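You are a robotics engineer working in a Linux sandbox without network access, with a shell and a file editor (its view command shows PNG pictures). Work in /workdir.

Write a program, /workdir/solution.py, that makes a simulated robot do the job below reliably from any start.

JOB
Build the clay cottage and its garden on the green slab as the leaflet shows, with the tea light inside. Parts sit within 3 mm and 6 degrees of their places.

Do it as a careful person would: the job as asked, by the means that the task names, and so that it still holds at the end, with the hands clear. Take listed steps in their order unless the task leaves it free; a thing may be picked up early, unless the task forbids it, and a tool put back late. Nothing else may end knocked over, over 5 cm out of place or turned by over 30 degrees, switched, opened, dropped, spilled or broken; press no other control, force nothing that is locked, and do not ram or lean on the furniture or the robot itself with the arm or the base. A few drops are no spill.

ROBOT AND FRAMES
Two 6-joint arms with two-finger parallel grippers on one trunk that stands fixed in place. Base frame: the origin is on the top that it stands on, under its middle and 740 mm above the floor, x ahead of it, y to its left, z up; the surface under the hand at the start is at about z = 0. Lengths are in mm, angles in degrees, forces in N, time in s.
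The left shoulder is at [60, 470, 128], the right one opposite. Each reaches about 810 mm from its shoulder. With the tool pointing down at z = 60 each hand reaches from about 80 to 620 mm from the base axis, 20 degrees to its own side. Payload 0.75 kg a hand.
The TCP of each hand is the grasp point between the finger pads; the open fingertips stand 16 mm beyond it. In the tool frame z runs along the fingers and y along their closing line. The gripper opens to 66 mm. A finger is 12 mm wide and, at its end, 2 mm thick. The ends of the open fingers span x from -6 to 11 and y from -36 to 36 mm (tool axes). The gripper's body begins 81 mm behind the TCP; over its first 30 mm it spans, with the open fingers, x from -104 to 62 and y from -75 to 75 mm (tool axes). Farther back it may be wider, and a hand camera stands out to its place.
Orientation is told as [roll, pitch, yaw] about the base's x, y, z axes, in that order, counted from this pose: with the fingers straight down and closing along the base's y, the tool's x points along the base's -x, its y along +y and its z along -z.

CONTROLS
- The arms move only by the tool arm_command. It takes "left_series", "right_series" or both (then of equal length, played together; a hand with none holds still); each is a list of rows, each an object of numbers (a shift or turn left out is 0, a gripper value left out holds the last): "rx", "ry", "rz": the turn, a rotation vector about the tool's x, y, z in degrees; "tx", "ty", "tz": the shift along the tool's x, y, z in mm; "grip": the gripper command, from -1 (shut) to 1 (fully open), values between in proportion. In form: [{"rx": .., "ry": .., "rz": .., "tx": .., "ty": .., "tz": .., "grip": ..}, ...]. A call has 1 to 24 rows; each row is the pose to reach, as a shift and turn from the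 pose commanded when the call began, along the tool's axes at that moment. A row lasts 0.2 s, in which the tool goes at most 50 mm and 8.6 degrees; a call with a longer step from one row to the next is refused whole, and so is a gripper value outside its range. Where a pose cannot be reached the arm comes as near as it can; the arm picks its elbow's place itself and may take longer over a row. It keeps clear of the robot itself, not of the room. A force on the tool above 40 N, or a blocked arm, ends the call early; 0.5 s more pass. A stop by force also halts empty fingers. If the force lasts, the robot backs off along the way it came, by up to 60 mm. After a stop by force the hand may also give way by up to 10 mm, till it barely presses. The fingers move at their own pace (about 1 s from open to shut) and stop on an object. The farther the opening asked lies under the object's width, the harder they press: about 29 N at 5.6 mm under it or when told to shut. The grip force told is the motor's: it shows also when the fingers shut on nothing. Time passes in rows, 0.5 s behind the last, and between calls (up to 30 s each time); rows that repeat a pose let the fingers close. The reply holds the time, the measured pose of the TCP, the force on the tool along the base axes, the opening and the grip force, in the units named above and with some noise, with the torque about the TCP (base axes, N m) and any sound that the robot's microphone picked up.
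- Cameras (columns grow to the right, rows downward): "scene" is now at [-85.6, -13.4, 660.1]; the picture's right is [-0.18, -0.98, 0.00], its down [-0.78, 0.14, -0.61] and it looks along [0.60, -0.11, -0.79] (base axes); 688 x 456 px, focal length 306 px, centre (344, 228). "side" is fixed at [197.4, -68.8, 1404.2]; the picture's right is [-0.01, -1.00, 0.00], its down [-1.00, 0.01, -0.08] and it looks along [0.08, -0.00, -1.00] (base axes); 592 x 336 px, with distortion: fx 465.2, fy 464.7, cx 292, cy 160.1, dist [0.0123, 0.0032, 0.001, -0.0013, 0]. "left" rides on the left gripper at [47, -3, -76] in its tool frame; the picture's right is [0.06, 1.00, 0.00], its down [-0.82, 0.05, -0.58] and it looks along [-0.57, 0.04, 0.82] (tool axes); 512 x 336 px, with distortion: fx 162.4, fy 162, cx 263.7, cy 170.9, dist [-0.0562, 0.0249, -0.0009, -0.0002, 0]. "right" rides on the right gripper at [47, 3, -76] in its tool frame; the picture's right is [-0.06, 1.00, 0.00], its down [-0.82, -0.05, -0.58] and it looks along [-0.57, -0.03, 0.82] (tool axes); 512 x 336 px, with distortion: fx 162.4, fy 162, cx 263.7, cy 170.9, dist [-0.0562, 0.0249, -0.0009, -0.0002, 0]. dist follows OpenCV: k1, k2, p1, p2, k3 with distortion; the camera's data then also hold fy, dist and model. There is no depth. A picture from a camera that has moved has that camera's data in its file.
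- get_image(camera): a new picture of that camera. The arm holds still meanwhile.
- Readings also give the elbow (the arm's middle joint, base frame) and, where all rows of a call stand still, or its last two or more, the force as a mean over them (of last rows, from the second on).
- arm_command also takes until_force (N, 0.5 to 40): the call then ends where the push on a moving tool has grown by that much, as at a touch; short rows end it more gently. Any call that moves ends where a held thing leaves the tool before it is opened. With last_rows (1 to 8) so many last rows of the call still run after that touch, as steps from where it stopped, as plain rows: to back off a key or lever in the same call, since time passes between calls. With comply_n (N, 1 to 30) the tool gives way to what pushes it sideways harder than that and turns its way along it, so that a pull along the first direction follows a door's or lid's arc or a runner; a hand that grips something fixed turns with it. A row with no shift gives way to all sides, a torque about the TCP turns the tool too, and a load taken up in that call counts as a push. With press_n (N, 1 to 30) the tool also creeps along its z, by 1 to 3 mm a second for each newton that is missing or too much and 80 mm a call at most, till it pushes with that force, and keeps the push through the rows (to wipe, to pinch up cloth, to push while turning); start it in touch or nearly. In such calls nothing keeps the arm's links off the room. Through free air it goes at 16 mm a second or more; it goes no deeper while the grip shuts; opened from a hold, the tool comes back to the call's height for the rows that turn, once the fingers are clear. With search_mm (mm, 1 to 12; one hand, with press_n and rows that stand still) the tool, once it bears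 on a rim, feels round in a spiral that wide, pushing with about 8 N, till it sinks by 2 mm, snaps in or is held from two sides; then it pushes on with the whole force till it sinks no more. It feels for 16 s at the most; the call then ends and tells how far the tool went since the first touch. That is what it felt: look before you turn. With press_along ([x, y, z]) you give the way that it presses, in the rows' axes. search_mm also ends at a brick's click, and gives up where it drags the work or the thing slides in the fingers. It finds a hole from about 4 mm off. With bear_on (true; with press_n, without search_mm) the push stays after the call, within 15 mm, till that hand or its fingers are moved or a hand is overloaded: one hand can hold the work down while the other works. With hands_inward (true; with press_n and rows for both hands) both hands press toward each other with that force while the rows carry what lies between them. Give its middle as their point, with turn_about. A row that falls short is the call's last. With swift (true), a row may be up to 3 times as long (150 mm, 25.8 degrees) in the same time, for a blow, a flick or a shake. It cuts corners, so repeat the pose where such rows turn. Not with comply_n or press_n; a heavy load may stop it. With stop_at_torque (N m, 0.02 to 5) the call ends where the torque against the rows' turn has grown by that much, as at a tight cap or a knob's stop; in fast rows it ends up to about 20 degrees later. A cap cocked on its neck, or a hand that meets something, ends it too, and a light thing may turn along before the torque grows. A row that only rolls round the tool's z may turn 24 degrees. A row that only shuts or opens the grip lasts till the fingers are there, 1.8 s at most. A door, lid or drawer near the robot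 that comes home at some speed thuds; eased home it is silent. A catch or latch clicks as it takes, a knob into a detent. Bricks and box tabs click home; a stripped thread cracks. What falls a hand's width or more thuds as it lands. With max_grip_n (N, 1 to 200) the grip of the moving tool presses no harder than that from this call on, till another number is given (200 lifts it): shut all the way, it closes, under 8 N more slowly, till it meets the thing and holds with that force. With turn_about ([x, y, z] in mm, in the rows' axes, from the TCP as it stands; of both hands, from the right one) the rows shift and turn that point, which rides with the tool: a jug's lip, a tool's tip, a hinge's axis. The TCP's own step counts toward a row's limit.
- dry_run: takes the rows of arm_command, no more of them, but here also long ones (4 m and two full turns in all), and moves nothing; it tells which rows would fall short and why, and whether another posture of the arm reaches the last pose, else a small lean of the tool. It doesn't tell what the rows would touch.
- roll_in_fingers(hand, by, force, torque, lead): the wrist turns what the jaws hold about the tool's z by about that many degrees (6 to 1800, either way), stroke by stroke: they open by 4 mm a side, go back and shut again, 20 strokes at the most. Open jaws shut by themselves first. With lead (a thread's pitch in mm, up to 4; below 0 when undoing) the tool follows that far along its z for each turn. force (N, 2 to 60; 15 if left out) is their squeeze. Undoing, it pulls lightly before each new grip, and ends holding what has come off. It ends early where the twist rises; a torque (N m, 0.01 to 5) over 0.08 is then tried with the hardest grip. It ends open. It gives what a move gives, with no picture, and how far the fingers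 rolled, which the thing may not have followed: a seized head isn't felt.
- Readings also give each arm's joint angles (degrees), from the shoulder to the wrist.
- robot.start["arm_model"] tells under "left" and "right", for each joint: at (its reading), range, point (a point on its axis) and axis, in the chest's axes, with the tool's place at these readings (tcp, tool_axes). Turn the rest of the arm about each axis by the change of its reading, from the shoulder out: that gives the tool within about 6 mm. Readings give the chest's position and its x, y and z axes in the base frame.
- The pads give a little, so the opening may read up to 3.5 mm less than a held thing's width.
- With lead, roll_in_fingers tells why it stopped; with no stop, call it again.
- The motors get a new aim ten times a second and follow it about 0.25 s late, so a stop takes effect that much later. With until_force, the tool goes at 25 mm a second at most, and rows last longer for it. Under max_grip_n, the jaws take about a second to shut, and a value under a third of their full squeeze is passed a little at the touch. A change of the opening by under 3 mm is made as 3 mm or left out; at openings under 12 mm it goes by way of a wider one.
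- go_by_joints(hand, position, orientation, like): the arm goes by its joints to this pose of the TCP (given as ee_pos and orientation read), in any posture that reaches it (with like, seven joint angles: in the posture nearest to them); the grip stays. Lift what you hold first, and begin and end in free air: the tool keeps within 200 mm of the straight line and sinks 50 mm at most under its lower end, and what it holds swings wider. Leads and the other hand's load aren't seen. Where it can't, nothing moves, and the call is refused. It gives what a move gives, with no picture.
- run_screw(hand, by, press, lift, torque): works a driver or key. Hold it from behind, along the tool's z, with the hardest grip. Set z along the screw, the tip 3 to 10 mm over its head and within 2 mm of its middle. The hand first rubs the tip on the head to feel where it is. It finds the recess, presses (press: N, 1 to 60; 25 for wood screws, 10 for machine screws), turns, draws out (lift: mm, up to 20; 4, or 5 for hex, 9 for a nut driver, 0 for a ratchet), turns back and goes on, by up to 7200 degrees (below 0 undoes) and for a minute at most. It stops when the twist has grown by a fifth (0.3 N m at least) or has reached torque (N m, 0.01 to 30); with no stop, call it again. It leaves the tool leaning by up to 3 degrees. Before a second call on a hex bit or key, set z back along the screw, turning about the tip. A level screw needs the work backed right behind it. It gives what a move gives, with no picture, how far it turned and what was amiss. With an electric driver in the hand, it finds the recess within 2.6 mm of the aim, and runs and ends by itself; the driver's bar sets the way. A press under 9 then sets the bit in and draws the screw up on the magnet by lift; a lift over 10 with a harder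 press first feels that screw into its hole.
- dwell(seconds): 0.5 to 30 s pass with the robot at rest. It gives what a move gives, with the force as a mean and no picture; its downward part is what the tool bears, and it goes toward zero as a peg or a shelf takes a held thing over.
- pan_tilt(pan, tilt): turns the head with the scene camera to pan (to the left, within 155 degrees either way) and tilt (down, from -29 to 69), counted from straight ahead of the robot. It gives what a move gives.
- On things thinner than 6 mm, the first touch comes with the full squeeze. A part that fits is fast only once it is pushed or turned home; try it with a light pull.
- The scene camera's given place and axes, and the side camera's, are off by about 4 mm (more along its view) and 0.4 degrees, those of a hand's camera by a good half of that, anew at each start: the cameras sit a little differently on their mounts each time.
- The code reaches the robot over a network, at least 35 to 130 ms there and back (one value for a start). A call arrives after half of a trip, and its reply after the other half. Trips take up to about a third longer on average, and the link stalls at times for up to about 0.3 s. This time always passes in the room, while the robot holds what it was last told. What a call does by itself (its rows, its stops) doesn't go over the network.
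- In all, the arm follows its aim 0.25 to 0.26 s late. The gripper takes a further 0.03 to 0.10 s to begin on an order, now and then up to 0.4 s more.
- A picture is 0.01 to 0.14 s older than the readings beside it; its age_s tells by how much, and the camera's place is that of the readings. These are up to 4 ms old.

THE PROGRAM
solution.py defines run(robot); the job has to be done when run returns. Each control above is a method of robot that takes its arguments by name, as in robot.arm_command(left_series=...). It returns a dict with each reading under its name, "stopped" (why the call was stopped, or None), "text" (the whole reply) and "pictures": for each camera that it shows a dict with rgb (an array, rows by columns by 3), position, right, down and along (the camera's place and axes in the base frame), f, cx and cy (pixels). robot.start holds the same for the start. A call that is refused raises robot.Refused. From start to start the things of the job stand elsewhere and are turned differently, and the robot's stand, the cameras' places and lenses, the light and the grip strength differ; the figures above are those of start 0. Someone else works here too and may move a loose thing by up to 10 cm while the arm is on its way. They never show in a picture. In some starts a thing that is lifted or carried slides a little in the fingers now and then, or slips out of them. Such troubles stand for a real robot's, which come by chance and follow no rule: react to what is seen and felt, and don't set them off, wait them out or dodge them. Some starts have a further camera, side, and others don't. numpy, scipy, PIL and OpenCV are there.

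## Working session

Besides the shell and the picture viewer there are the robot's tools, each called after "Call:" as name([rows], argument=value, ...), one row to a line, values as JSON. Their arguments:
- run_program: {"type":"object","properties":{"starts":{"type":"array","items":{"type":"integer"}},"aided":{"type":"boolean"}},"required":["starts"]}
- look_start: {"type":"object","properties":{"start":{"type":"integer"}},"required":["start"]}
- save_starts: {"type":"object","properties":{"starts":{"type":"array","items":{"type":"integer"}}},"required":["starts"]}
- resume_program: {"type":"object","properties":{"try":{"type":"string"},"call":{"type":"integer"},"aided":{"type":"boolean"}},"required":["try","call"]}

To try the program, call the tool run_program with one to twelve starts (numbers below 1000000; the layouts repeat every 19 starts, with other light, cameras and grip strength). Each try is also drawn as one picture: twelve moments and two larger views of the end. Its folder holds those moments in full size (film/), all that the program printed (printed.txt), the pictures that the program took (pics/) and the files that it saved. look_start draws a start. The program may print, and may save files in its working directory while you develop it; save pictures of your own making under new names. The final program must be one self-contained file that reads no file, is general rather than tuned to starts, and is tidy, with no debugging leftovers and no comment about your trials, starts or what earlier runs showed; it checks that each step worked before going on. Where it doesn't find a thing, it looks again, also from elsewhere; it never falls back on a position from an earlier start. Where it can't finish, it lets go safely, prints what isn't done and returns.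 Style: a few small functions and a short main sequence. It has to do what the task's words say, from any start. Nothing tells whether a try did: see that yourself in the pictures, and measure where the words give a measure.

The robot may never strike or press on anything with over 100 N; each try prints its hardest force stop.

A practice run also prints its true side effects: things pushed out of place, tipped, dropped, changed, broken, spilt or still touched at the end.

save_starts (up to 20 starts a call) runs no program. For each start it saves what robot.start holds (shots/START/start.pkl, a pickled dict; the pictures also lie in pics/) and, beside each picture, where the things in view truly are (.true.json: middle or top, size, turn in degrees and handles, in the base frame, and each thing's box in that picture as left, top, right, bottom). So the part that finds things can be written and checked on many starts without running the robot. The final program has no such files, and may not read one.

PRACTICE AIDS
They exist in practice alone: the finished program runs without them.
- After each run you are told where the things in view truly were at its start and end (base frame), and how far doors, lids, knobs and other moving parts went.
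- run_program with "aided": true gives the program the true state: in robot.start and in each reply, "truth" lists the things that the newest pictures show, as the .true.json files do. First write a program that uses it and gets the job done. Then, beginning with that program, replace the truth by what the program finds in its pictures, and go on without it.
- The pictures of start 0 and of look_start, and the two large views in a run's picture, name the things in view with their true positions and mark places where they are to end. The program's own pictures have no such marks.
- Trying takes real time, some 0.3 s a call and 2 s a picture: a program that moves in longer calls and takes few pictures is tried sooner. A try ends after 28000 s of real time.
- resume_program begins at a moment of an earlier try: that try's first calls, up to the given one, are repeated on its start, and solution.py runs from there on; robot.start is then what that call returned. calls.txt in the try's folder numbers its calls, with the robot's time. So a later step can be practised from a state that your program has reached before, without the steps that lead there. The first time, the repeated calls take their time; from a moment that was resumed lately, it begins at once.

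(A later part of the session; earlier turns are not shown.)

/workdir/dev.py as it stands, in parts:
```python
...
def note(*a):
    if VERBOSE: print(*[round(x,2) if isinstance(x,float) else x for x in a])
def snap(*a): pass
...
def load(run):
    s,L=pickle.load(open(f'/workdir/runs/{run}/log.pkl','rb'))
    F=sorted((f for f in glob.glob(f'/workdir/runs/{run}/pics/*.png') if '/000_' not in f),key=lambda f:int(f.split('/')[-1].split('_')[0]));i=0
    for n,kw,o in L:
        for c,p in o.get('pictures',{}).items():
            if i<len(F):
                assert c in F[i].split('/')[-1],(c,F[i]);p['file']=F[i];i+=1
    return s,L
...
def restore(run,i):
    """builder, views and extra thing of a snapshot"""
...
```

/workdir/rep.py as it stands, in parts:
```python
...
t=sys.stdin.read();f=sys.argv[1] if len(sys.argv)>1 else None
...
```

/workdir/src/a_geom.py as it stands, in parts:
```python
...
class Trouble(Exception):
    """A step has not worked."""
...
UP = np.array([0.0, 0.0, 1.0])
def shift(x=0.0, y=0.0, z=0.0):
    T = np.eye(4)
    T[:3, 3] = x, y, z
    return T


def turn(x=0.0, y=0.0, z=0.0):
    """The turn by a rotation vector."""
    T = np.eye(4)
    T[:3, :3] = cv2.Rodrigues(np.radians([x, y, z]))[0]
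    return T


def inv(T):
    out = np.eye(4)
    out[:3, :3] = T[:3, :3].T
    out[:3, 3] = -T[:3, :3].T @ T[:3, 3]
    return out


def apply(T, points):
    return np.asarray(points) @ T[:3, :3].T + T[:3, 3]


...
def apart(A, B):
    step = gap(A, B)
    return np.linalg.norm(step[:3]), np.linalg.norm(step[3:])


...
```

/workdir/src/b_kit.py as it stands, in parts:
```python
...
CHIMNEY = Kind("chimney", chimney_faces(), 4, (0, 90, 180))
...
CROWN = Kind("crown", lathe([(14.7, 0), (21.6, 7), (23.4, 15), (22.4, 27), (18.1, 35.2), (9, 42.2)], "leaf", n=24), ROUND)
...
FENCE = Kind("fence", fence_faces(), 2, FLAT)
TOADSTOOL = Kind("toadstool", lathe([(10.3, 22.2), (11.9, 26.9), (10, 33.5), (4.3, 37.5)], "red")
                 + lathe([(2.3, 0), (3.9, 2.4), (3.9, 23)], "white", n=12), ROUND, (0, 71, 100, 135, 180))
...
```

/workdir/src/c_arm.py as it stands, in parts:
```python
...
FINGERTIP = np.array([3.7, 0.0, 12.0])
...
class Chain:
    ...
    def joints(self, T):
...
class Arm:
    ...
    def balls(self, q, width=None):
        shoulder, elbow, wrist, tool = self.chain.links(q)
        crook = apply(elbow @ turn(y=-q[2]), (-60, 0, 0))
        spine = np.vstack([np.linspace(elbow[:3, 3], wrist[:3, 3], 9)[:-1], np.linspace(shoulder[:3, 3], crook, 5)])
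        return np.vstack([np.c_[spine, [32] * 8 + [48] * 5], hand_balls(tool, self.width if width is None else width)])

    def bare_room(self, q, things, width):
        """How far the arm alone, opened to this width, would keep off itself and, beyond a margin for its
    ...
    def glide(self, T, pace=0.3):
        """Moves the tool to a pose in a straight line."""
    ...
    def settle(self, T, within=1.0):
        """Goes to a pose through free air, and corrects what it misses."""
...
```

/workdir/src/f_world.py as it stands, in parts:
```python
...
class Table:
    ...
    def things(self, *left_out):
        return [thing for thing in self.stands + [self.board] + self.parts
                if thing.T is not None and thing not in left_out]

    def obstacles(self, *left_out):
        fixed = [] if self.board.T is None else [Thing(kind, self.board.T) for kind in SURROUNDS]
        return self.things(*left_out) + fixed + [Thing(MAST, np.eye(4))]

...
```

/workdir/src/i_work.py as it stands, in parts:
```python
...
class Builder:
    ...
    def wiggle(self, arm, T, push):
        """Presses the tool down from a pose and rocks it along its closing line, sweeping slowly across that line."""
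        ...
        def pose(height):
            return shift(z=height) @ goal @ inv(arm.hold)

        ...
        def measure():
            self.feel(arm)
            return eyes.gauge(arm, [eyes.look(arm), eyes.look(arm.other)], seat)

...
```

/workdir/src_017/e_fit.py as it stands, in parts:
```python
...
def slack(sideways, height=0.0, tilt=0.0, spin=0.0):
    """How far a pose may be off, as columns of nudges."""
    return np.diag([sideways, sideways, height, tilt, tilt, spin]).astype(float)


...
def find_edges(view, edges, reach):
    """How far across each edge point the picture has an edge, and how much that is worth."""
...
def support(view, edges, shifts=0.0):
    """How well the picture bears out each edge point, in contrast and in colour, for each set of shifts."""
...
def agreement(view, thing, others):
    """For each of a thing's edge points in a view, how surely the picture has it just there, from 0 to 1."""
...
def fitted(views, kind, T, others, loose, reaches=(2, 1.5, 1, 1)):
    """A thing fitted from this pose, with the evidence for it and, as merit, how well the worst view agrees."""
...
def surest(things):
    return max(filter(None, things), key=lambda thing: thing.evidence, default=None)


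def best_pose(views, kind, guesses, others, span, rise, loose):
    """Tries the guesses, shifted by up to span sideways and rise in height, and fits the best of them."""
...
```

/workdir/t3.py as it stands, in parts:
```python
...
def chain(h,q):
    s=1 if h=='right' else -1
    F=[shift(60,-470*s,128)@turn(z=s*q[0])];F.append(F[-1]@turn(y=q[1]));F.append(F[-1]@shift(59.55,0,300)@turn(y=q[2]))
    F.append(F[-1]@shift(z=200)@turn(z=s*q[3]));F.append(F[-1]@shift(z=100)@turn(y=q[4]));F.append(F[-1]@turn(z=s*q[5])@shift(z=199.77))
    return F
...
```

View /workdir/v/m.png

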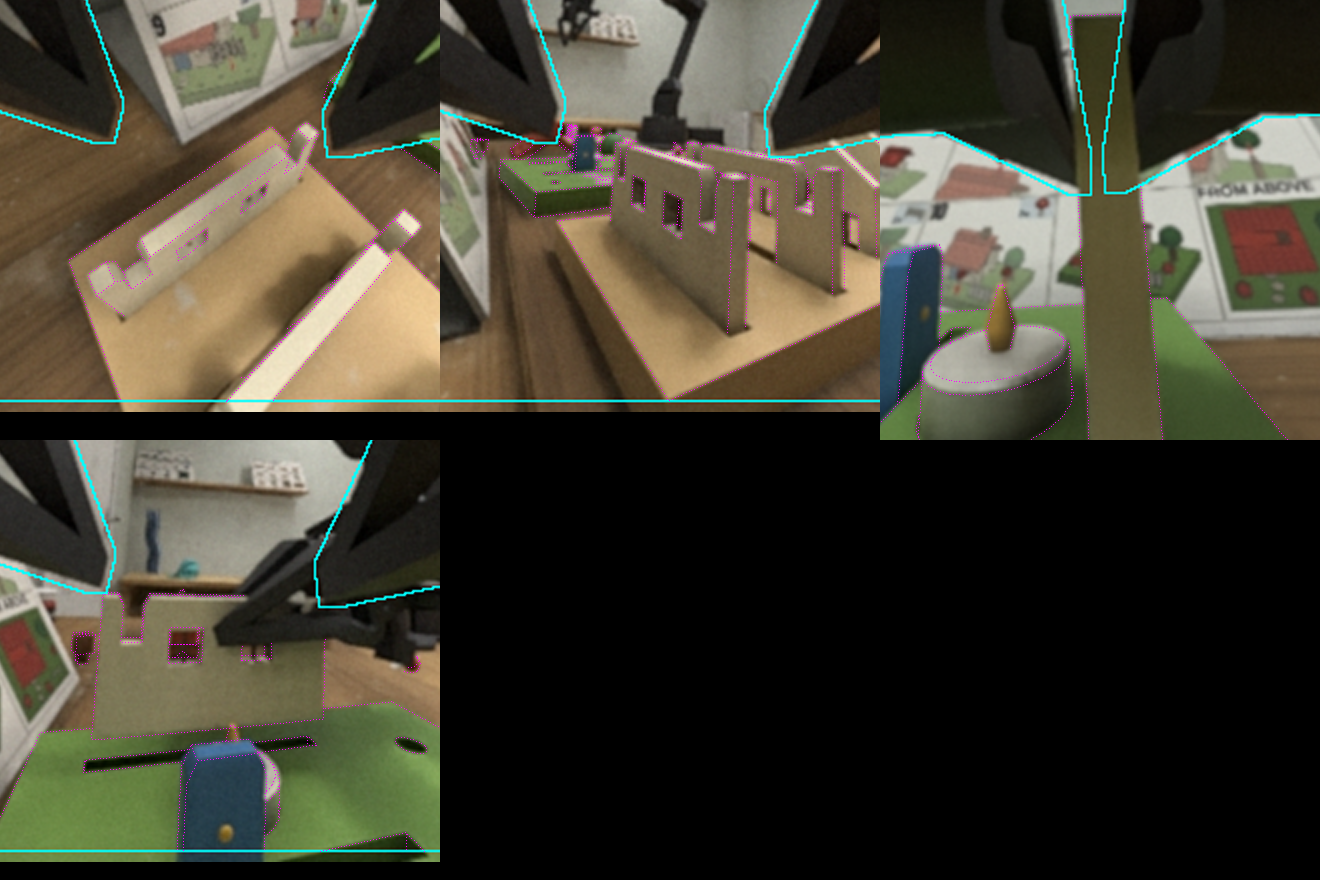

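```bash
cd /workdir && python rep.py <<'E'
<<<< src/b_kit.py
    freedom, wobble = np.ones(6), 0.3
====
    freedom, wobble = np.ones(6), 0.0
>>>>
<<<< src/c_arm.py
        balls[:, 3] += (balls[:, 3] - 3).clip(0, 12) / 2
====
        balls[:, 3] += (balls[:, 3] - 3).clip(0, 20) / 4
>>>>
<<<< src/h_plan.py
    return 4 / room + (4 / (margins + 4)).sum()
====
    return 8 / room + (4 / (margins + 4)).sum()
>>>>
<<<< src/e_fit.py
    return contrast, 0.3 + 0.7 * tint
====
    return contrast, tint


def joint(contrast, tint):
    return (0.3 + 0.7 * contrast) * (0.3 + 0.7 * tint)
>>>>
<<<<
    return np.concatenate([((0.3 + 0.7 * contrast) * colour - 0.3).sum(-1) for contrast, colour in batches])
====
    return np.concatenate([(joint(*batch) - 0.3).sum(-1) for batch in batches])
>>>>
<<<<
    """For each of a thing's edge points in a view, how surely the picture has it just there, from 0 to 1."""
====
    """For each of a thing's edge points in a view, how surely the picture has it just there, from 0 to 1.
    From close by, the edges tell more than the colours."""
>>>>
<<<<
    contrast, colour = support(view, edges)
...
    return (marks.sum() + 0.45 * 6) / (len(marks) + 6)
====
    contrast, tint = support(view, edges)
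    offset, worth = find_edges(view, edges, 1)
    found = np.minimum(1.5 * contrast, 1) * (worth > 0) * np.exp(-0.6 * offset ** 2)
    return joint(found, tint) if view.q is None else 0.65 * found + (0.15 + 0.2 * found) * tint


def verdict(marks):
    """The mean of the marks of agreement; undecided where they are few."""
    return (marks.sum() + 0.45 * 8) / (len(marks) + 8)


def merit(view, thing, others):
    return verdict(agreement(view, thing, others))
>>>>
<<<<
    thing.merit = min((mark.sum() + 0.45 * 6) / (len(mark) + 6) for mark in marks)
====
    thing.merit = min(map(verdict, marks))
>>>>
<<<< src/g_look.py
        if best.merit < 0.39:
====
        if best.merit < 0.39 or best.evidence < 3:
>>>>
<<<<
        best = None
...
                best = surest([best, best_pose(views, part.kind, guesses, others, reach, reach, loose)])
====

        def search(reach):
            swings = sorted({*7 * part.freedom[4] * np.arange(-(reach // 3), reach // 3 + 1)}, key=abs)
            guesses = [tip @ turn(y=a) @ inv(tip) @ tool @ arm.hold for a in swings]
            return best_pose(views, part.kind, guesses, others, reach, reach, loose)

        best = search(span)
        if best.merit < 0.47:
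            slipped = search(12)
            best = slipped if slipped.merit > 0.48 and slipped.evidence > best.evidence + 4 else best
>>>>
<<<<
        if best.merit < 0.3:
====
        if best.merit < 0.36 and best.evidence < 8:
>>>>
<<<< src/i_work.py
        def height():
...
            return (inv(goal) @ arm.tool @ arm.hold)[2, 3]
====
        def miss():
            return apply(arm.tool, FINGERTIP) - apply(pose(0), FINGERTIP)

        def height():
            """How high the part's higher end is over its place."""
            slant = abs((arm.tool @ arm.hold)[2, 0]) * seat.kind.solid.high[0] * (not seat.kind.round)
            note("at", miss() @ goal[:3, :3] + slant * UP) #dev
            return miss()[2] + slant
>>>>
<<<<
            for push in (4.5, 6, 7.5, 9, 9):
                arm.settle(pose(gate + 4), 2)
====
            for push in (5, 5, 6, 7.5, 9, 9):
                if arm.bare_room(arm.chain.joints(pose(0)), self.table.obstacles(arm.held), arm.width) < -2:
                    raise Trouble(f"the {seat.kind.name} has shifted in the fingers")
                arm.settle(pose(gate + 4), 2)
>>>>
<<<<
                if height() > gate - 3.3:
                    self.wiggle(arm, pose(gate), push + 1)
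====
                if height() > gate - 3 and (push > 5 or seat.base is not self.table.roof):
                    self.wiggle(arm, pose(gate), push + 0.5)
>>>>
<<<<
            arm.glide(pose(-push), 0.1)
            goal = measure()
            if height() < 1:
====
            arm.glide(shift(*-miss() - push * UP) @ arm.tool, 0.1)
            goal = measure()
            if height() < 1.4:
>>>>
E
cat > t47.py <<'E'
# merits under the present formula, by tag
from dev import *
run=sys.argv[1];S=pickle.load(open(f'runs/{run}/snap.pkl','rb'));R={}
for i,s in enumerate(S):
    if s['tag'] not in('cal','recheck','review','gauge'): continue
    B,V,p=restore(run,i);W=B.table
    if s['tag']=='cal': R.setdefault('cal',[]).extend(merit(v,W.slab,W.things()) for v in V[:7])
    if s['tag']=='gauge': R.setdefault('stand',[]).append(max(merit(v,W.slab,W.things()) for v in V))
    if s['tag']=='recheck': R.setdefault('recheck',[]).append(merit(V[-1],p,[t for t in W.things() if t.kind is not p.kind or apart(t.T,p.T)[0]>25]))
    if s['tag']=='review': R.setdefault('review',[]).extend(max(merit(v,fitted(V,t.kind,t.T,W.things(t),slack(1.5,1.5,2,2)),W.things(t)) for v in V) for t in W.parts if t.kind in(CHIMNEY,CROWN,FENCE,TOADSTOOL))
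print(run,*[x for k,v in R.items() for x in(k,np.sort(v)[:4])])
E
./par.sh t47.py 018_start40 018_start42 018_start54 018_start56 017_start28 017_start35 017_start22 017_start23
```

```text
018_start42 cal [0.84 0.85 0.86 0.86] recheck [0.56 0.6  0.63 0.65] stand [0.45 0.6  0.66 0.84]
018_start40 cal [0.82 0.84 0.85 0.87] recheck [0.66 0.66 0.67 0.69] stand [0.74 0.82 0.82 0.86] review [0.66 0.7  0.78 0.81]
018_start54 cal [0.81 0.83 0.85 0.86] recheck [0.5  0.58 0.63 0.65] stand [0.82 0.83 0.83 0.83] review [0.64 0.65 0.78 0.8 ]
018_start56 cal [0.8  0.83 0.84 0.84] recheck [0.63 0.64 0.66 0.66] stand [0.81 0.83 0.84 0.84] review [0.66 0.75 0.75 0.8 ]
017_start35 cal [0.79 0.82 0.82 0.83] recheck [0.65 0.67 0.73 0.81] stand [0.79 0.82 0.82 0.87]
017_start28 cal [0.84 0.86 0.86 0.86] recheck [0.6  0.66 0.67 0.68] stand [0.45 0.73 0.79 0.8 ] review [0.69 0.76 0.76 0.77]
017_start23 cal [0.84 0.84 0.86 0.86] recheck [0.16 0.6  0.66 0.67] stand [0.84 0.85 0.85 0.85] review [0.7  0.71 0.78 0.8 ]
017_start22 cal [0.85 0.86 0.86 0.86] recheck [0.63 0.66 0.68 0.69] stand [0.81 0.82 0.83 0.83] review [0.74 0.75 0.82 0.82]
```

```bash
cd /workdir && ls && wc -l src/*.py && cat mk.sh && cat t42.py && cat par.sh && cat t17.py
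```

```text
__pycache__
dev.py
ev.py
fitlib.py
harness.py
ins.py
mk.sh
mock
mock.py
models.py
mont.py
moves.pkl
mv.py
nv.py
o1
par.sh
pics
plot.py
rep.py
runs
sh.py
shots
solution.py
src
src_013
src_016
src_017
start0
t1.py
t10.py
t11.py
t12.py
t13.py
t14.py
t15.py
t16.py
t17.py
t18.py
t19.py
t2.py
t20.py
t21.py
t22.py
t23.py
t24.py
t25.py
t26.py
t27.py
t28.py
t29.py
t3.py
t30.py
t31.py
t32.py
t33.py
t34.py
t35.py
t36.py
t37.py
t38.py
t39.py
t4.py
t40.py
t41.py
t42.py
t43.py
t44.py
t45.py
t46.py
t47.py
t5.py
t6.py
t7.py
t8.py
t9.py
t_rect.py
v
x1.py
x2.py
x3.py
x4.py
x5.py
x6.py
x7.py
xlib.py
  217 src/a_geom.py
  125 src/b_kit.py
  274 src/c_arm.py
  155 src/d_view.py
  213 src/e_fit.py
  159 src/f_world.py
  248 src/g_look.py
  149 src/h_plan.py
  271 src/i_work.py
 1811 total
#!/bin/bash
cd /workdir; cat src/*.py harness.py > solution.py; python -m py_compile solution.py && date
from t28 import *
B,V,p=restore('018_start42',123);W=B.table;th=W.obstacles(*W.parts[-3:])
for seat in W.steps[-1]:
  print(seat.T[:3,3],apply(inv(W.board.T),seat.T[:3,3]))
  for a in B.arms:
    for g in GRASPS[TOADSTOOL]:
        R=[]
        for S in TOADSTOOL.turns:
            tool=seat.T@S@g.T;Q=np.array([a.chain.joints(T) for T in (tool, shift(z=28) @ tool, tool @ BACK_OFF, tool @ shift(z=-18))])
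            m=np.minimum(Q-LOWEST,HIGHEST-Q).min(0)
            if m.min()<-5: continue
            r=[a.bare_room(q,th,g.openings[-1]) for q in Q];q=Q[np.argmin(r)]
            R.append((round(min(r),1),m.min().round(),np.argmin(r),sorted((round(float(a.bare_room(q,[t],g.openings[-1])),1),t.kind.name) for t in th)[:2]))
        R.sort(key=lambda r:-r[0])
        if R and R[0][0]>-6: print('  ',nm((a,g)),*R[0])
#!/bin/bash
# par.sh script args... : one process per arg, two at a time
export OMP_NUM_THREADS=1 OPENBLAS_NUM_THREADS=1; s=$1; shift; printf '%s\n' "$@" | xargs -P2 -n1 python $s
# route planning on true layouts
from dev import *
for n in sys.argv[1:]:
    t0=time.time();B=Builder(Fake(n));W=B.table;th=shot_truth(n)
    for t in W.stands+[W.board]+W.parts:
        u=[u for u in th if u.kind is t.kind]
        if u:
            u=u[0];th.remove(u);t.T=u.T
            if u.tilt>10:
                t.T=shift(*u.middle)@turn(z=heading(u.T[:,0]))@turn(x=u.tilt)@shift(*-u.solid.middle)
    out=[]
    if 1:
        for seat in W.unfilled():
            P=[p for p in W.loose() if p.kind is seat.kind]
            if all(p.T is None for p in P): p=P[0];out.append(seat.kind.name[:2]+':?')
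            else:
                p=min([p for p in P if p.T is not None],key=lambda p:apart(p.T,seat.T)[0]);t1=time.time()
                try: L=route(W,B.arms,p,seat);s=''.join(l.arm.name[0]+'%d'%round(lean(l.grasp.T@DOWN)*np.sign(-l.grasp.T[2,0]))+('@%d'%round(x) if abs(x:=apply(l.grasp.T,FINGERTIP)[0])>10 else '')+('' if l.seat is seat else '_' if l.seat else '>') for l in L)
                except Trouble: s='XXXX'
                out.append(seat.kind.name[:2]+':'+s+('(%.0fs)'%(time.time()-t1) if time.time()-t1>8 else ''))
            p.T=seat.T;W.built[seat]=p
    print(n,' '.join(out),'%.0fs'%(time.time()-t0))
```

```bash
cd /workdir && cat src/a_geom.py src/b_kit.py src/c_arm.py
```

```text
"""Builds the clay cottage and its garden on the green slab.

The scene camera finds the kit, and both arms are calibrated on it with their hand cameras. Each part
is then measured from close by, picked up, lined up over its place under the eyes of both hands, set
in and checked. Lengths are in mm and angles in degrees; poses are 4x4 matrices in the base frame.
"""
import contextlib
import functools
import heapq
import itertools

import cv2
import numpy as np
from scipy import ndimage, optimize
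from scipy.spatial import ConvexHull
from scipy.spatial.distance import cdist
from scipy.spatial.transform import Rotation


class Trouble(Exception):
    """A step has not worked."""


# ---------------------------------------------------------------- poses

UP = np.array([0.0, 0.0, 1.0])


def shift(x=0.0, y=0.0, z=0.0):
    T = np.eye(4)
    T[:3, 3] = x, y, z
    return T


def turn(x=0.0, y=0.0, z=0.0):
    """The turn by a rotation vector."""
    T = np.eye(4)
    T[:3, :3] = cv2.Rodrigues(np.radians([x, y, z]))[0]
    return T


def inv(T):
    out = np.eye(4)
    out[:3, :3] = T[:3, :3].T
    out[:3, 3] = -T[:3, :3].T @ T[:3, 3]
    return out


def apply(T, points):
    return np.asarray(points) @ T[:3, :3].T + T[:3, 3]


def unit(v):
    return v / (np.linalg.norm(v, axis=-1, keepdims=True) + 1e-12)


def rotvec(T):
    return Rotation.from_matrix(T[:3, :3]).as_rotvec(degrees=True)


def nudged(T, step):
    """T shifted by step[:3] and turned about its own origin by step[3:], along the outer axes."""
    out = turn(*step[3:]) @ T
    out[:3, 3] = T[:3, 3] + step[:3]
    return out


def gap(A, B):
    """The step that nudges A into B."""
    return np.r_[B[:3, 3] - A[:3, 3], rotvec(B[:3, :3] @ A[:3, :3].T)]


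def apart(A, B):
    step = gap(A, B)
    return np.linalg.norm(step[:3]), np.linalg.norm(step[3:])


def lean(T):
    return np.degrees(np.arccos(np.clip(T[2, 2], -1, 1)))


def heading(v):
    return np.degrees(np.arctan2(v[1], v[0]))


def grid(xs, ys, zs):
    return np.stack(np.meshgrid(xs, ys, zs), -1).reshape(-1, 3).astype(float)


# ---------------------------------------------------------------- solids

def rect(x0, x1, y0, y1):
    return [(x0, y0), (x1, y0), (x1, y1), (x0, y1)]


def oval(x, y, rx, ry=None, n=20):
    a = np.arange(n) * 2 * np.pi / n
    grow = 1 + (np.pi / n) ** 2 / 3
    return list(zip(x + grow * rx * np.cos(a), y + grow * (ry or rx) * np.sin(a)))


def level(loop, z):
    return np.array([(x, y, z) for x, y in loop], float)


def band(low, high, colour):
    n = len(low)
    return [([np.array([low[i], low[(i + 1) % n], high[(i + 1) % n], high[i]])], colour) for i in range(n)]


def loft(rings, colour):
    """The faces (loops, colour) of a solid through anticlockwise rings, given from the bottom up."""
    faces = [([rings[0][::-1]], colour)]
    for low, high in zip(rings, rings[1:]):
        faces += band(low, high, colour)
    return faces + [([rings[-1]], colour)]


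def lathe(profile, colour, x=0.0, n=20):
    return loft([level(oval(x, 0, r, n=n), z) for r, z in profile], colour)


def prism(loop, z0, z1, colour, pockets=(), paints=()):
    """An upright prism with pockets (loop, depth) and painted patches (loop, colour) on top."""
    faces = loft([level(loop, z0), level(loop, z1)], colour)
    bottom, top = faces[0][0], faces[-1][0]
    for hole, depth in pockets:
        top.append(level(hole[::-1], z1))
        faces += band(level(hole[::-1], z1 - depth), top[-1], colour)
        if depth < z1 - z0:
            faces.append(([level(hole, z1 - depth)], colour))
        else:
            bottom.append(level(hole, z0))
    for patch, paint in paints:
        top.append(level(patch[::-1], z1))
        faces.append(([level(patch, z1)], paint))
    return faces


def moved(T, faces):
    return [([apply(T, loop) for loop in loops], colour) for loops, colour in faces]


def panel(outline, thickness, colour, windows=()):
    """A standing plate with its outline in x and z."""
    half = thickness / 2
    return moved(turn(x=90), prism(outline, -half, half, colour, [(w, thickness) for w in windows]))


def mirrored(half):
    """A whole outline from its right half, given from the bottom up."""
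    return list(half) + [(-x, z) for x, z in half[::-1] if x]


class Solid:
    """A polyhedron with its edges in short pieces; it tells what it hides and how far off points are."""

    FACETS = unit(np.array([d for d in itertools.product(range(-2, 3), repeat=3) if np.gcd.reduce(d) == 1]))

    def __init__(self, faces):
        a = np.vstack([loop for loops, _ in faces for loop in loops])
        b = np.vstack([np.roll(loop, -1, 0) for loops, _ in faces for loop in loops])
        owner = np.repeat(np.arange(len(faces)), [sum(map(len, loops)) for loops, _ in faces])
        first = np.searchsorted(owner, np.arange(len(faces)))
        self.corners, self.owner = a, owner
        self.colours = np.array([colour for _, colour in faces])
        areas = np.add.reduceat(np.cross(a, b), first) / 2
        self.normals, self.volume = unit(areas), (areas * a[first]).sum() / 3
        self.offsets = (self.normals * a[first]).sum(1)
        self.u = unit(np.cross(self.normals, [0.31, 0.57, 0.76]))
        self.v = np.cross(self.normals, self.u)
        self.flat = [(p * axis[owner]).sum(1) for p in (a, b) for axis in (self.u, self.v)]
        self.low, self.high = a.min(0), a.max(0)
        index = {tuple(key): i for i, key in enumerate(np.round(np.c_[a, b], 3) + 0.0)}
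        twin = np.array([index.get(tuple(key), -1) for key in np.round(np.c_[b, a], 3) + 0.0])
        edges = np.flatnonzero(twin > np.arange(len(a)))
        counts = np.ceil(np.linalg.norm(b - a, axis=1)[edges] / 8).astype(int)
        edges = np.repeat(edges, counts)
        self.pieces = [a[edges] + (b - a)[edges] * np.concatenate([(np.arange(n) + end) / n for n in counts])[:, None]
                       for end in (0, 1)]
        self.sides = np.c_[owner[edges], owner[twin[edges]]]
        bend = (self.normals[self.sides[:, 0]] * self.normals[self.sides[:, 1]]).sum(1)
        self.painted = self.colours[self.sides[:, 0]] != self.colours[self.sides[:, 1]]
        self.sharp = (bend < 0.75) | self.painted
        dots = np.vstack([a, self.pieces[0]])
        self.dots = dots[np.unique(np.round(dots / 4), axis=0, return_index=True)[1]]
        self.facets = np.unique(np.vstack([self.FACETS, ConvexHull(a).equations[:, :3]]).round(3), axis=0)
        self.hull = (a @ self.facets.T).max(0)
        self.middle = (self.low + self.high) / 2

    def distance(self, points, radii, far):
        """The least distance of balls from the solid's hull, in its own frame, or far if it is more."""
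        near = np.maximum(self.low - points, points - self.high).max(1) - radii < far
        return np.min((points[near] @ self.facets.T - self.hull).max(1) - radii[near], initial=far)

    def hides(self, eye, points):
        """Which of the points lie behind the solid as seen from the eye, all in its own frame."""
        rays = points - eye + 1e-9
        t0, t1 = (self.low - eye) / rays, (self.high - eye) / rays
        stop = 1 - 0.4 / np.linalg.norm(rays, axis=1)
        enter, leave = np.minimum(t0, t1).max(1), np.maximum(t0, t1).min(1)
        near = (enter < np.minimum(leave, stop)) & (leave > 0)
        out = np.zeros(len(points), bool)
        height = self.normals @ eye - self.offsets
        front = np.flatnonzero(height > 0)
        if near.any() and len(front):
            rays = rays[near].T
            t = -height[front, None] / np.minimum(self.normals[front] @ rays, -1e-9)
            u, v = ((axis[front] @ eye)[:, None] + t * (axis[front] @ rays) for axis in (self.u, self.v))
            rim = np.flatnonzero(height[self.owner] > 0)
            face = np.searchsorted(front, self.owner[rim])
            ua, va, ub, vb = (c[rim, None] for c in self.flat)
            v = v[face]
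            crossed = ((va > v) != (vb > v)) & (u[face] < ua + (v - va) * ((ub - ua) / (vb - va + 1e-12)))
            inside = np.logical_xor.reduceat(crossed, np.searchsorted(face, np.arange(len(front))))
            out[near] = (inside & (t < stop[near])).any(0)
        return out


# ---------------------------------------------------------------- the kit

HOUSE = shift(-30, 18)
TRUNK_HOLE = shift(78, 35)
TOADSTOOL_HOLES = [shift(88, -18), shift(-3, -67), shift(-88, -55)]
RACK_SLOTS = [shift(y=y, z=-12) for y in (105, 50, -5, -60, -115)]
BLOCK_HOLES = [shift(0, -35), shift(-28, -85), shift(28, -85)]
BLOCK_SOCKET = shift(-30, 85)


def slab_faces():
    pockets = [(rect(-87.4, 27.4, y - 4.4, y + 4.4), 11) for y in (-14, 50)]
    pockets += [(oval(*HOUSE[:2, 3], 19.5, n=28), 6), (oval(*TRUNK_HOLE[:2, 3], 7.35), 14)]
    pockets += [(oval(*T[:2, 3], 4.4, n=14), 12) for T in TOADSTOOL_HOLES + [shift(30, -58), shift(86, -58)]]
    stones = [(oval(x, y, 10, 6), "white") for x, y in ((-44, -37), (-39, -53), (-45, -69))]
    return prism(rect(-112.5, 112.5, -82.5, 82.5), -20, 0, "lawn", pockets, stones)


def stand_faces(x, y, paint, pockets=()):
    faces = prism(rect(-x, x, -y, y), -18, 0, "wood", pockets)
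    top, _ = faces.pop(5)
    return [(top, paint)] + faces


def wall_faces(windows, doorway=()):
    outline = mirrored([(57, 0), (57, 62), (50.1, 62), (47.7, 57), (47.7, 41), (38.3, 41), (38.3, 57), (35.9, 62)])
    return panel(outline + list(doorway), 8, "cream", [rect(x - 8, x + 8, 31.3, 47.4) for x in windows])


def gable_faces():
    outline = mirrored([(27.3, 0), (27.3, 31), (36.7, 31), (36.7, 0), (46, 0), (46, 48.2), (0, 85)])
    return panel(outline, 8, "cream", [rect(-8, 8, 28.2, 44.3)])


def roof_faces():
    slopes = panel(mirrored([(0, 39.3), (48.5, 0), (54.2, 7.5), (11, 44.3)]), 113.1, "red")
    ridge = prism(rect(-56.5, 56.5, -11, 11), 44.2, 64, "red", [(rect(19.5, 32.5, -6.5, 6.5), 12)])
    return moved(turn(z=90), slopes) + ridge


def chimney_faces():
    peg = loft([level(rect(-w, w, -w, w), z) for w, z in ((4.6, 0), (6, 2.2), (6, 13))], "brown")
    return peg + prism(rect(-10, 10, -10, 10), 12.3, 32, "brown", [(oval(0, 0, 4.5, n=12), 8)])


def fence_faces():
    picket = panel(mirrored([(4, 12.3), (4, 38.5), (1, 41.6)]), 6, "white")
    faces = [face for x in range(-28, 29, 14) for face in moved(shift(x), picket)]
    for x, z in ((-28, 17.3), (28, 29.3)):
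        faces += panel(rect(-27, 27, z, z + 5), 3.7, "white")
        faces += lathe([(2.5, 0), (3.9, 2.2), (3.9, 12.4)], "white", x, 12)
    return faces


class Kind:
    """A sort of thing: its shape, how many turns about z leave it the same, and the tilts in which it may rest."""

    freedom, wobble = np.ones(6), 0.0

    def __init__(self, name, faces, symmetry=1, tilts=(0,)):
        self.name, self.faces, self.solid, self.tilts = name, faces, Solid(faces), tilts
        self.turns = [turn(z=360 * i / symmetry) for i in range(symmetry)]
        self.round = symmetry == ROUND
        self.paint = faces[0][1]
        painted = self.solid.corners[self.solid.colours[self.solid.owner] == self.paint]
        self.heart = (painted.min(0) + painted.max(0)) / 2
        self.girth = np.sort(np.ptp(painted, axis=0))[1:].mean() / 2
        self.radius = np.linalg.norm(self.solid.corners - self.heart, axis=1).max()


ROUND = 24
FLAT = (0, 90, -90)
BOARD = Kind("board", prism(rect(-440, 440, -165, 165), -9, 0, "wood"))
SLAB = Kind("slab", slab_faces())
RACK = Kind("rack", stand_faces(70, 140, "pine or cream"), 2)
BLOCK = Kind("block", stand_faces(55, 115, "pine", [(oval(*T[:2, 3], 4.5, n=14), 12) for T in BLOCK_HOLES]
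                                  + [(rect(-36.5, -23.5, 78.5, 91.5), 12)]))
DOOR = Kind("door", panel(mirrored([(12, 0), (12, 48), (9.2, 54)]), 8, "blue"), 2, FLAT)
LIGHT = Kind("tea light", lathe([(19, 0), (19, 16.4), (17.3, 18)], "white", n=28)
             + lathe([(2.5, 17.5), (3.9, 22.3), (0.7, 34.2)], "flame", n=10), ROUND, (0, 24, 90, 139))
FRONT = Kind("doorway wall", wall_faces([19], [(-27.3, 0), (-27.3, 51.4), (-0.7, 51.4), (-0.7, 0)]), 1, FLAT)
BACK = Kind("back wall", wall_faces([-18, 18]), 2, FLAT)
GABLE = Kind("gable", gable_faces(), 2, FLAT)
ROOF = Kind("roof", roof_faces(), 1, (0, 127, -127))
CHIMNEY = Kind("chimney", chimney_faces(), 4, (0, 90, 180))
TRUNK = Kind("trunk", lathe([(5.6, 0), (6.9, 2.3), (6.9, 48), (3.9, 48.01), (3.9, 60), (2.6, 62.2)], "brown", n=16),
             ROUND, (0, 90))
CROWN = Kind("crown", lathe([(14.7, 0), (21.6, 7), (23.4, 15), (22.4, 27), (18.1, 35.2), (9, 42.2)], "leaf", n=24), ROUND)
CROWN.freedom = np.repeat([1, 0], 3)  # Its outline doesn't tell how it is turned.
FENCE = Kind("fence", fence_faces(), 2, FLAT)
TOADSTOOL = Kind("toadstool", lathe([(10.3, 22.2), (11.9, 26.9), (10, 33.5), (4.3, 37.5)], "red")
                 + lathe([(2.3, 0), (3.9, 2.4), (3.9, 23)], "white", n=12), ROUND, (0, 71, 100, 135, 180))
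TOADSTOOL.wobble = 1.5  # The pads don't hold its round cap square.
RACK_LOAD = [BACK, FRONT, GABLE, GABLE, DOOR]
FULL_RACK = Kind("rack", RACK.faces + [face for kind, T in zip(RACK_LOAD, RACK_SLOTS) for face in moved(T, kind.faces)])


class Thing:
    """One thing on the table, with its pose once that is known."""

    def __init__(self, kind, T=None):
        self.kind, self.solid, self.freedom, self.T = kind, kind.solid, kind.freedom, T
        self.tries = 0

    @property
    def middle(self):
        return apply(self.T, self.solid.middle)

    def twin(self, T):
        """The pose nearest to its own in which the thing looks just as it would in the pose T."""
        if self.kind.round:
            M = inv(T) @ self.T
            return T @ turn(z=heading((M[0, 0] + M[1, 1], M[1, 0] - M[0, 1])))
        return max((T @ S for S in self.kind.turns), key=lambda twin: (twin * self.T)[:3, :3].sum())


def clearance(balls, things, far=30.0):
    """How far the balls (x, y, z, radius) keep off the table and the things."""
    points, radii = balls[:, :3], balls[:, 3]
    far = min(far, (points[:, 2] - radii).min())
    for thing in things:
        far = thing.solid.distance((points - thing.T[:3, 3]) @ thing.T[:3, :3], radii, far)
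    return far


# ---------------------------------------------------------------- the arms

DOWN = np.diag([-1.0, 1.0, -1.0, 1.0])
LOWEST, HIGHEST = np.array([[-30, -80, 30, -120, 13, -163], [105, 65, 158, 120, 117, 163]])
RESERVE = np.array([10, 3.5, 12, 30, 7, 10])
PARKED = np.array([5.0, -20, 105, 0, 85, 0])
FRICTION = np.array([0.11, 0.19, 0.12, 0.15, 0.16, 0.15])
SOFTNESS = np.array([1, 1, 1, 3, 3, 3])
FINGERTIP = np.array([3.7, 0.0, 12.0])


def finger_balls():
    balls = [(x, 16, -70, 12) for x in (-8, 8)]
    for z in (15, 12, 8, 4, -1, -7, -14, -22, -31, -41, -52):
        back = 16 - z
        r = 0.9 + 0.125 * back
        for x in np.linspace(-1.2 - 0.3 * back + r, 8.6 + 0.27 * back - r, 4):
            balls.append((x, 0.1 * back + r, z, r + 0.3))
    return np.array(balls)


FOOT = Solid(lathe([(100, 0), (111, 25), (118, 50), (116, 88), (55, 260)], "grey"))
FINGER_BALLS = finger_balls()
HAND_BALLS = np.array([(-83, 0, -114, 33), (-45, 0, -125, 22), (52, 0, -82, 12), (33, 0, -87, 8),
                       (0, 0, -125, 33), (0, 0, -160, 36), (0, 0, -200, 42)]
                      + [(x, y, -92, 14) for x in (-9, 9) for y in range(-63, 64, 14)], float)


def placed_balls(T, balls):
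    return np.c_[apply(T, balls[:, :3]), balls[:, 3]]


def hand_balls(T, width):
    finger = FINGER_BALLS + (0, width / 2, 0, 0)
    return placed_balls(T, np.vstack([HAND_BALLS, finger, finger * (1, -1, 1, 1)]))


class Chain:
    """An arm's kinematics, with errors in its six joints, its stand (six) and its camera's mount (six)."""

    def __init__(self, side, errors=np.zeros(18)):
        self.side, self.errors = side, errors
        self.signs = np.array([side, 1, 1, side, 1, side])
        self.stand = nudged(shift(60, -470 * side, 128), errors[6:12])

    def links(self, q):
        a = (q + self.errors[:6]) * self.signs
        elbow = self.stand @ turn(z=a[0]) @ turn(y=a[1]) @ shift(59.55, 0, 300) @ turn(y=a[2])
        wrist = elbow @ shift(z=300) @ turn(z=a[3]) @ turn(y=a[4]) @ turn(z=a[5])
        return self.stand, elbow, wrist, wrist @ shift(z=199.77)

    def tool(self, q):
        return self.links(q)[-1]

    def levers(self, q):
        """How far the elbow, the wrist and the tool rise for a degree of each joint."""
        heights = np.array([[T[2, 3] for T in self.links(q + step)[1:]] for step in 0.1 * np.eye(7, 6)])
        return (heights[:6] - heights[6]).T / 0.1

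    def sag(self, q, volume):
        """How far each joint gives under the weight of the arm and of so much clay in its hand."""
        elbow, wrist, tool = self.levers(q)
        return -0.061 * (elbow + wrist) - (0.04 + 1.5e-7 * volume * SOFTNESS) * tool

    def pressed(self, T, depth):
        """The aim, so deep below a pose at which the tool is held up, that makes the joints press straight down."""
        q = self.joints(T)
        lever = self.levers(q)[2]
        return self.tool(q - depth * SOFTNESS * lever / (SOFTNESS @ lever ** 2))

    def joints(self, T):
        local = inv(self.stand) @ T
        wrist = apply(local, (0, 0, -199.77))
        upper, span = np.hypot(59.55, 300), np.linalg.norm(wrist)
        slope = np.degrees(np.arccos(wrist[2] / span))
        rise, fall = (np.degrees(np.arccos(max(-1, min(1, (a * a + span * span - b * b) / (2 * a * span)))))
                      for a, b in ((upper, 300), (300, upper)))
        M = (turn(z=heading(wrist)) @ turn(y=slope + fall)).T @ local
        a = [heading(wrist), slope - rise - 11.227, rise + fall + 11.227,
             heading(M[:, 2]), lean(M), heading((-M[2, 0], M[2, 1]))]
        return np.array(a) * self.signs - self.errors[:6]

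    def reach(self, T, reserve=0):
        """The joint angles for a tool pose, or None where it is out of easy reach by more than the reserve."""
        q = self.joints(T)
        return q if (q > LOWEST - reserve).all() and (q < HIGHEST + reserve).all() else None


class Arm:
    """One arm: where it is and what it holds, and moves along joint paths that allow for sag and friction."""

    def __init__(self, robot, name):
        self.robot, self.name = robot, name
        self.nominal = self.chain = Chain(1 if name == "right" else -1)
        self.held = self.hold = self.grasp = self.other = None
        self.read(robot.start)
        self.mount = inv(self.tool) @ camera_pose(robot.start["pictures"][name])
        self.aim, self.adrift = self.q, True

    def read(self, reply):
        T = shift(*reply[self.name + "_ee_pos"])
        T[:3, :3] = Rotation.from_euler("xyz", reply[self.name + "_orientation"], degrees=True).as_matrix()
        self.q = self.nominal.joints(T @ DOWN)
        self.width = reply[self.name + "_gripper_width"]

    @property
    def tool(self):
        return self.chain.tool(self.q)

    @property
    def lens(self):
        return nudged(self.mount, self.chain.errors[12:])

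    def balls(self, q, width=None):
        shoulder, elbow, wrist, tool = self.chain.links(q)
        crook = apply(elbow @ turn(y=-q[2]), (-60, 0, 0))
        spine = np.vstack([np.linspace(elbow[:3, 3], wrist[:3, 3], 9)[:-1], np.linspace(shoulder[:3, 3], crook, 5)])
        return np.vstack([np.c_[spine, [32] * 8 + [48] * 5], hand_balls(tool, self.width if width is None else width)])

    def bare_room(self, q, things, width):
        """How far the arm alone, opened to this width, would keep off itself and, beyond a margin for its
        bulky parts, off the things."""
        balls = self.balls(q, width)
        forearm, upper_arm, hand = np.split(balls, (8, 13))
        own = min(FOOT.distance(hand[:, :3] - self.chain.stand[:3, 3] * (1, 1, 0), hand[:, 3], 30),
                  between(hand, upper_arm) - 30, between(hand[:1], forearm) + 20)
        balls[:, 3] += (balls[:, 3] - 3).clip(0, 20) / 4
        return min(clearance(balls, things), 4 * own)

    def room(self, q, things):
        """How far the arm, with what it holds, keeps off the things, itself and the other arm."""
        balls, room = self.balls(q), self.bare_room(q, things, self.width)
        if self.held:
            dots = np.insert(apply(self.chain.tool(q) @ self.hold, self.held.solid.dots), 3, 1, axis=1)
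            balls, room = np.vstack([balls, dots]), clearance(dots, things, room)
        return min(room, between(balls, self.other.balls(self.other.q)))

    def raised(self, T, rise):
        """A tool pose lifted by the rise, and drawn off the arm's own foot if it is close to that."""
        outward = (T[:3, 3] - self.chain.stand[:3, 3]) * (1, 1, 0)
        return shift(*rise * UP + unit(outward) * max(0, 140 - np.linalg.norm(outward))) @ T

    def anchor(self):
        """Repeats the aim as an absolute pose, after which the pose that rows count from is known."""
        T = self.nominal.tool(self.aim)
        angles = Rotation.from_matrix((T @ DOWN)[:3, :3]).as_euler("xyz", degrees=True)
        self.read(self.robot.go_by_joints(hand=self.name, position=T[:3, 3].tolist(),
                                          orientation=angles.tolist(), like=np.insert(self.aim, 2, 0).tolist()))
        self.adrift = False

    def send(self, aims):
        """Plays the joint aims as rows; a stop is a Trouble."""
        for first in range(0, len(aims), 22):
            start, part = inv(self.nominal.tool(self.aim)), aims[first:first + 22]
            steps = [gap(np.eye(4), start @ self.nominal.tool(q)) for q in part]
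            rows = [dict(zip(("tx", "ty", "tz", "rx", "ry", "rz"), map(float, step))) for step in steps]
            reply = self.robot.arm_command(**{self.name + "_series": rows})
            self.read(reply)
            self.aim = part[-1]
            if reply["stopped"] or "short" in reply["text"]:
                self.aim, self.adrift = self.q, True
                raise Trouble(f"the {self.name} arm didn't get there ({reply['stopped'] or 'out of reach'})")

    def play(self, postures):
        """Plays a posture a row, each joint led by as much as its load and its friction hold it back."""
        last, sense, aims = self.q, 0, []
        for q in postures:
            sag = self.chain.sag(q, self.held.solid.volume if self.held else 0)
            sense, last = np.clip(sense + (q - last) / 0.1, -1, 1), q
            aims.append(q - sag + sense * (FRICTION + 0.57 * abs(sag)))
        self.send(aims + aims[-1:])

    def follow(self, path, pace=1.0):
        """Goes through the joint postures, easing in and out."""
        knots = np.vstack([np.linspace(a, b, 8, endpoint=False) for a, b in zip([self.q] + path, path)] + [path[-1]])
        poses = [self.nominal.tool(q) for q in knots]
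        costs = [max(np.divide(apart(A, B), (27, 5.5))) + 1e-6 for A, B in zip(poses, poses[1:])]
        along = np.r_[0, np.cumsum(costs)] / pace
        count = int(np.ceil(along[-1] + 1.2))
        speeds = np.minimum(1, 0.4 * (1 + np.minimum(np.arange(count), np.arange(count)[::-1])))
        marks = np.cumsum(speeds) / speeds.sum() * along[-1]
        self.play(np.stack([np.interp(marks, along, column) for column in knots.T], 1))

    def glide(self, T, pace=0.3):
        """Moves the tool to a pose in a straight line."""
        start = self.tool
        count = int(max(np.divide(apart(start, T), (12, 6)))) + 1
        path = [self.chain.reach(nudged(start, gap(start, T) * (i + 1) / count), RESERVE) for i in range(count)]
        if any(q is None for q in path):
            raise Trouble(f"the {self.name} arm is at the end of its reach")
        self.follow(path, pace)

    def settle(self, T, within=1.0):
        """Goes to a pose through free air, and corrects what it misses."""
        aim = T
        for _ in range(6):
            self.glide(aim, 0.25)
            if apart(self.tool, T)[0] < within:
                return
            aim = shift(*0.25 * gap(self.tool, T)[:3]) @ aim

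    def travel(self, goal, things):
        """Goes to a posture by a clear way, if it can by one that leads plainly over the things or round the other arm."""
        def detours(q):
            raised = [q - (0, rise, 0, 0, 0, 0) for rise in (8, 18)]
            folded = [np.r_[yaw, PARKED[1:5] - (15, 0, 0, 0), q[5]] for yaw in (q[0], min(q[0], 25))]
            backed = self.chain.reach(self.chain.tool(q) @ shift(z=-60), RESERVE)
            firsts = [[], raised[:1], raised[1:]] + [[backed]] * (backed is not None)
            return [first + second for first in firsts for second in ([], folded[:1], folded[1:])]

        @functools.cache
        def clear(a, b, margin):
            steps = np.linspace(a, b, int(np.max(abs(np.subtract(b, a)) / (1.5, 1.5, 2, 4, 4, 7))) + 2)[1:]
            return all(self.room(q, things) >= min(margin, *(room - 2 + np.abs(q - end).max() for end, room in ends))
                       for first in range(4) for q in steps[first::4])

        ends = [(q, self.room(q, things)) for q in (self.q, goal)]
        ways = [[self.q] + out + back[::-1] + [goal] for out in detours(self.q) for back in detours(goal)]
        for margin, way in itertools.product((20, 8), sorted(ways, key=length)):
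            if all(clear(tuple(a), tuple(b), margin) for a, b in zip(way, way[1:])):
                break
        else:
            note("no plain way", self.name, self.q, goal, ends[0][1], ends[1][1]) #dev
            way = winding_way(self.q, goal, lambda a, b: clear(tuple(a), tuple(b), 12))
        self.follow(way[1:], 1.0 if margin > 8 else 0.6)
        if self.adrift:
            self.anchor()

    def grip(self, width):
        if abs(width - self.width) < 1:
            return
        rows = [{"grip": float(np.clip(width / 33 - 1, -1, 1))}]
        self.read(self.robot.arm_command(**{self.name + "_series": rows}))

    def viewpoints(self, target, distances, slopes):
        """Postures from which the camera has the target in the clear part of its picture."""
        for distance, slope, side, roll in itertools.product(distances, slopes, range(0, 360, 20), (0, 180)):
            sight = shift(*target) @ turn(z=side) @ turn(y=-slope) @ DOWN @ shift(z=-distance) @ turn(z=roll)
            q = self.chain.reach(sight @ turn(y=10) @ shift(*-self.lens[:3, 3]))
            if q is not None:
                yield q


def length(way):
    return np.linalg.norm(np.diff(way, axis=0) / (1, 1, 1, 2, 2, 2), axis=1).sum()


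def winding_way(start, goal, clear):
    """A clear way between two postures, grown at random from both ends."""
    random, trees = np.random.default_rng(0), ([[start]], [[goal]])
    for i in range(1500):
        via = random.uniform(LOWEST, HIGHEST)
        way = min(trees[i % 2], key=lambda way: length([way[-1], via]))
        way = way + [way[-1] + (via - way[-1]) * min(1, 25 / length([way[-1], via]))]
        if clear(*way[-2:]):
            trees[i % 2].append(way)
            other = min(trees[1 - i % 2], key=lambda other: length([other[-1], way[-1]]))
            if clear(way[-1], other[-1]):
                return other + way[::-1] if i % 2 else way + other[::-1]
    raise Trouble("the arm finds no clear way")


def between(balls, others, padding=0.0):
    """The least distance between two sets of balls, their radii grown by the padding's share."""
    return (cdist(balls[:, :3], others[:, :3]) - (balls[:, 3:] + others[:, 3]) * (1 + padding)).min()


def camera_pose(picture):
    u, _, v = np.linalg.svd(np.c_[picture["right"], picture["down"], picture["along"]])
    T = shift(*picture["position"])
    T[:3, :3] = u @ v
    return T
```

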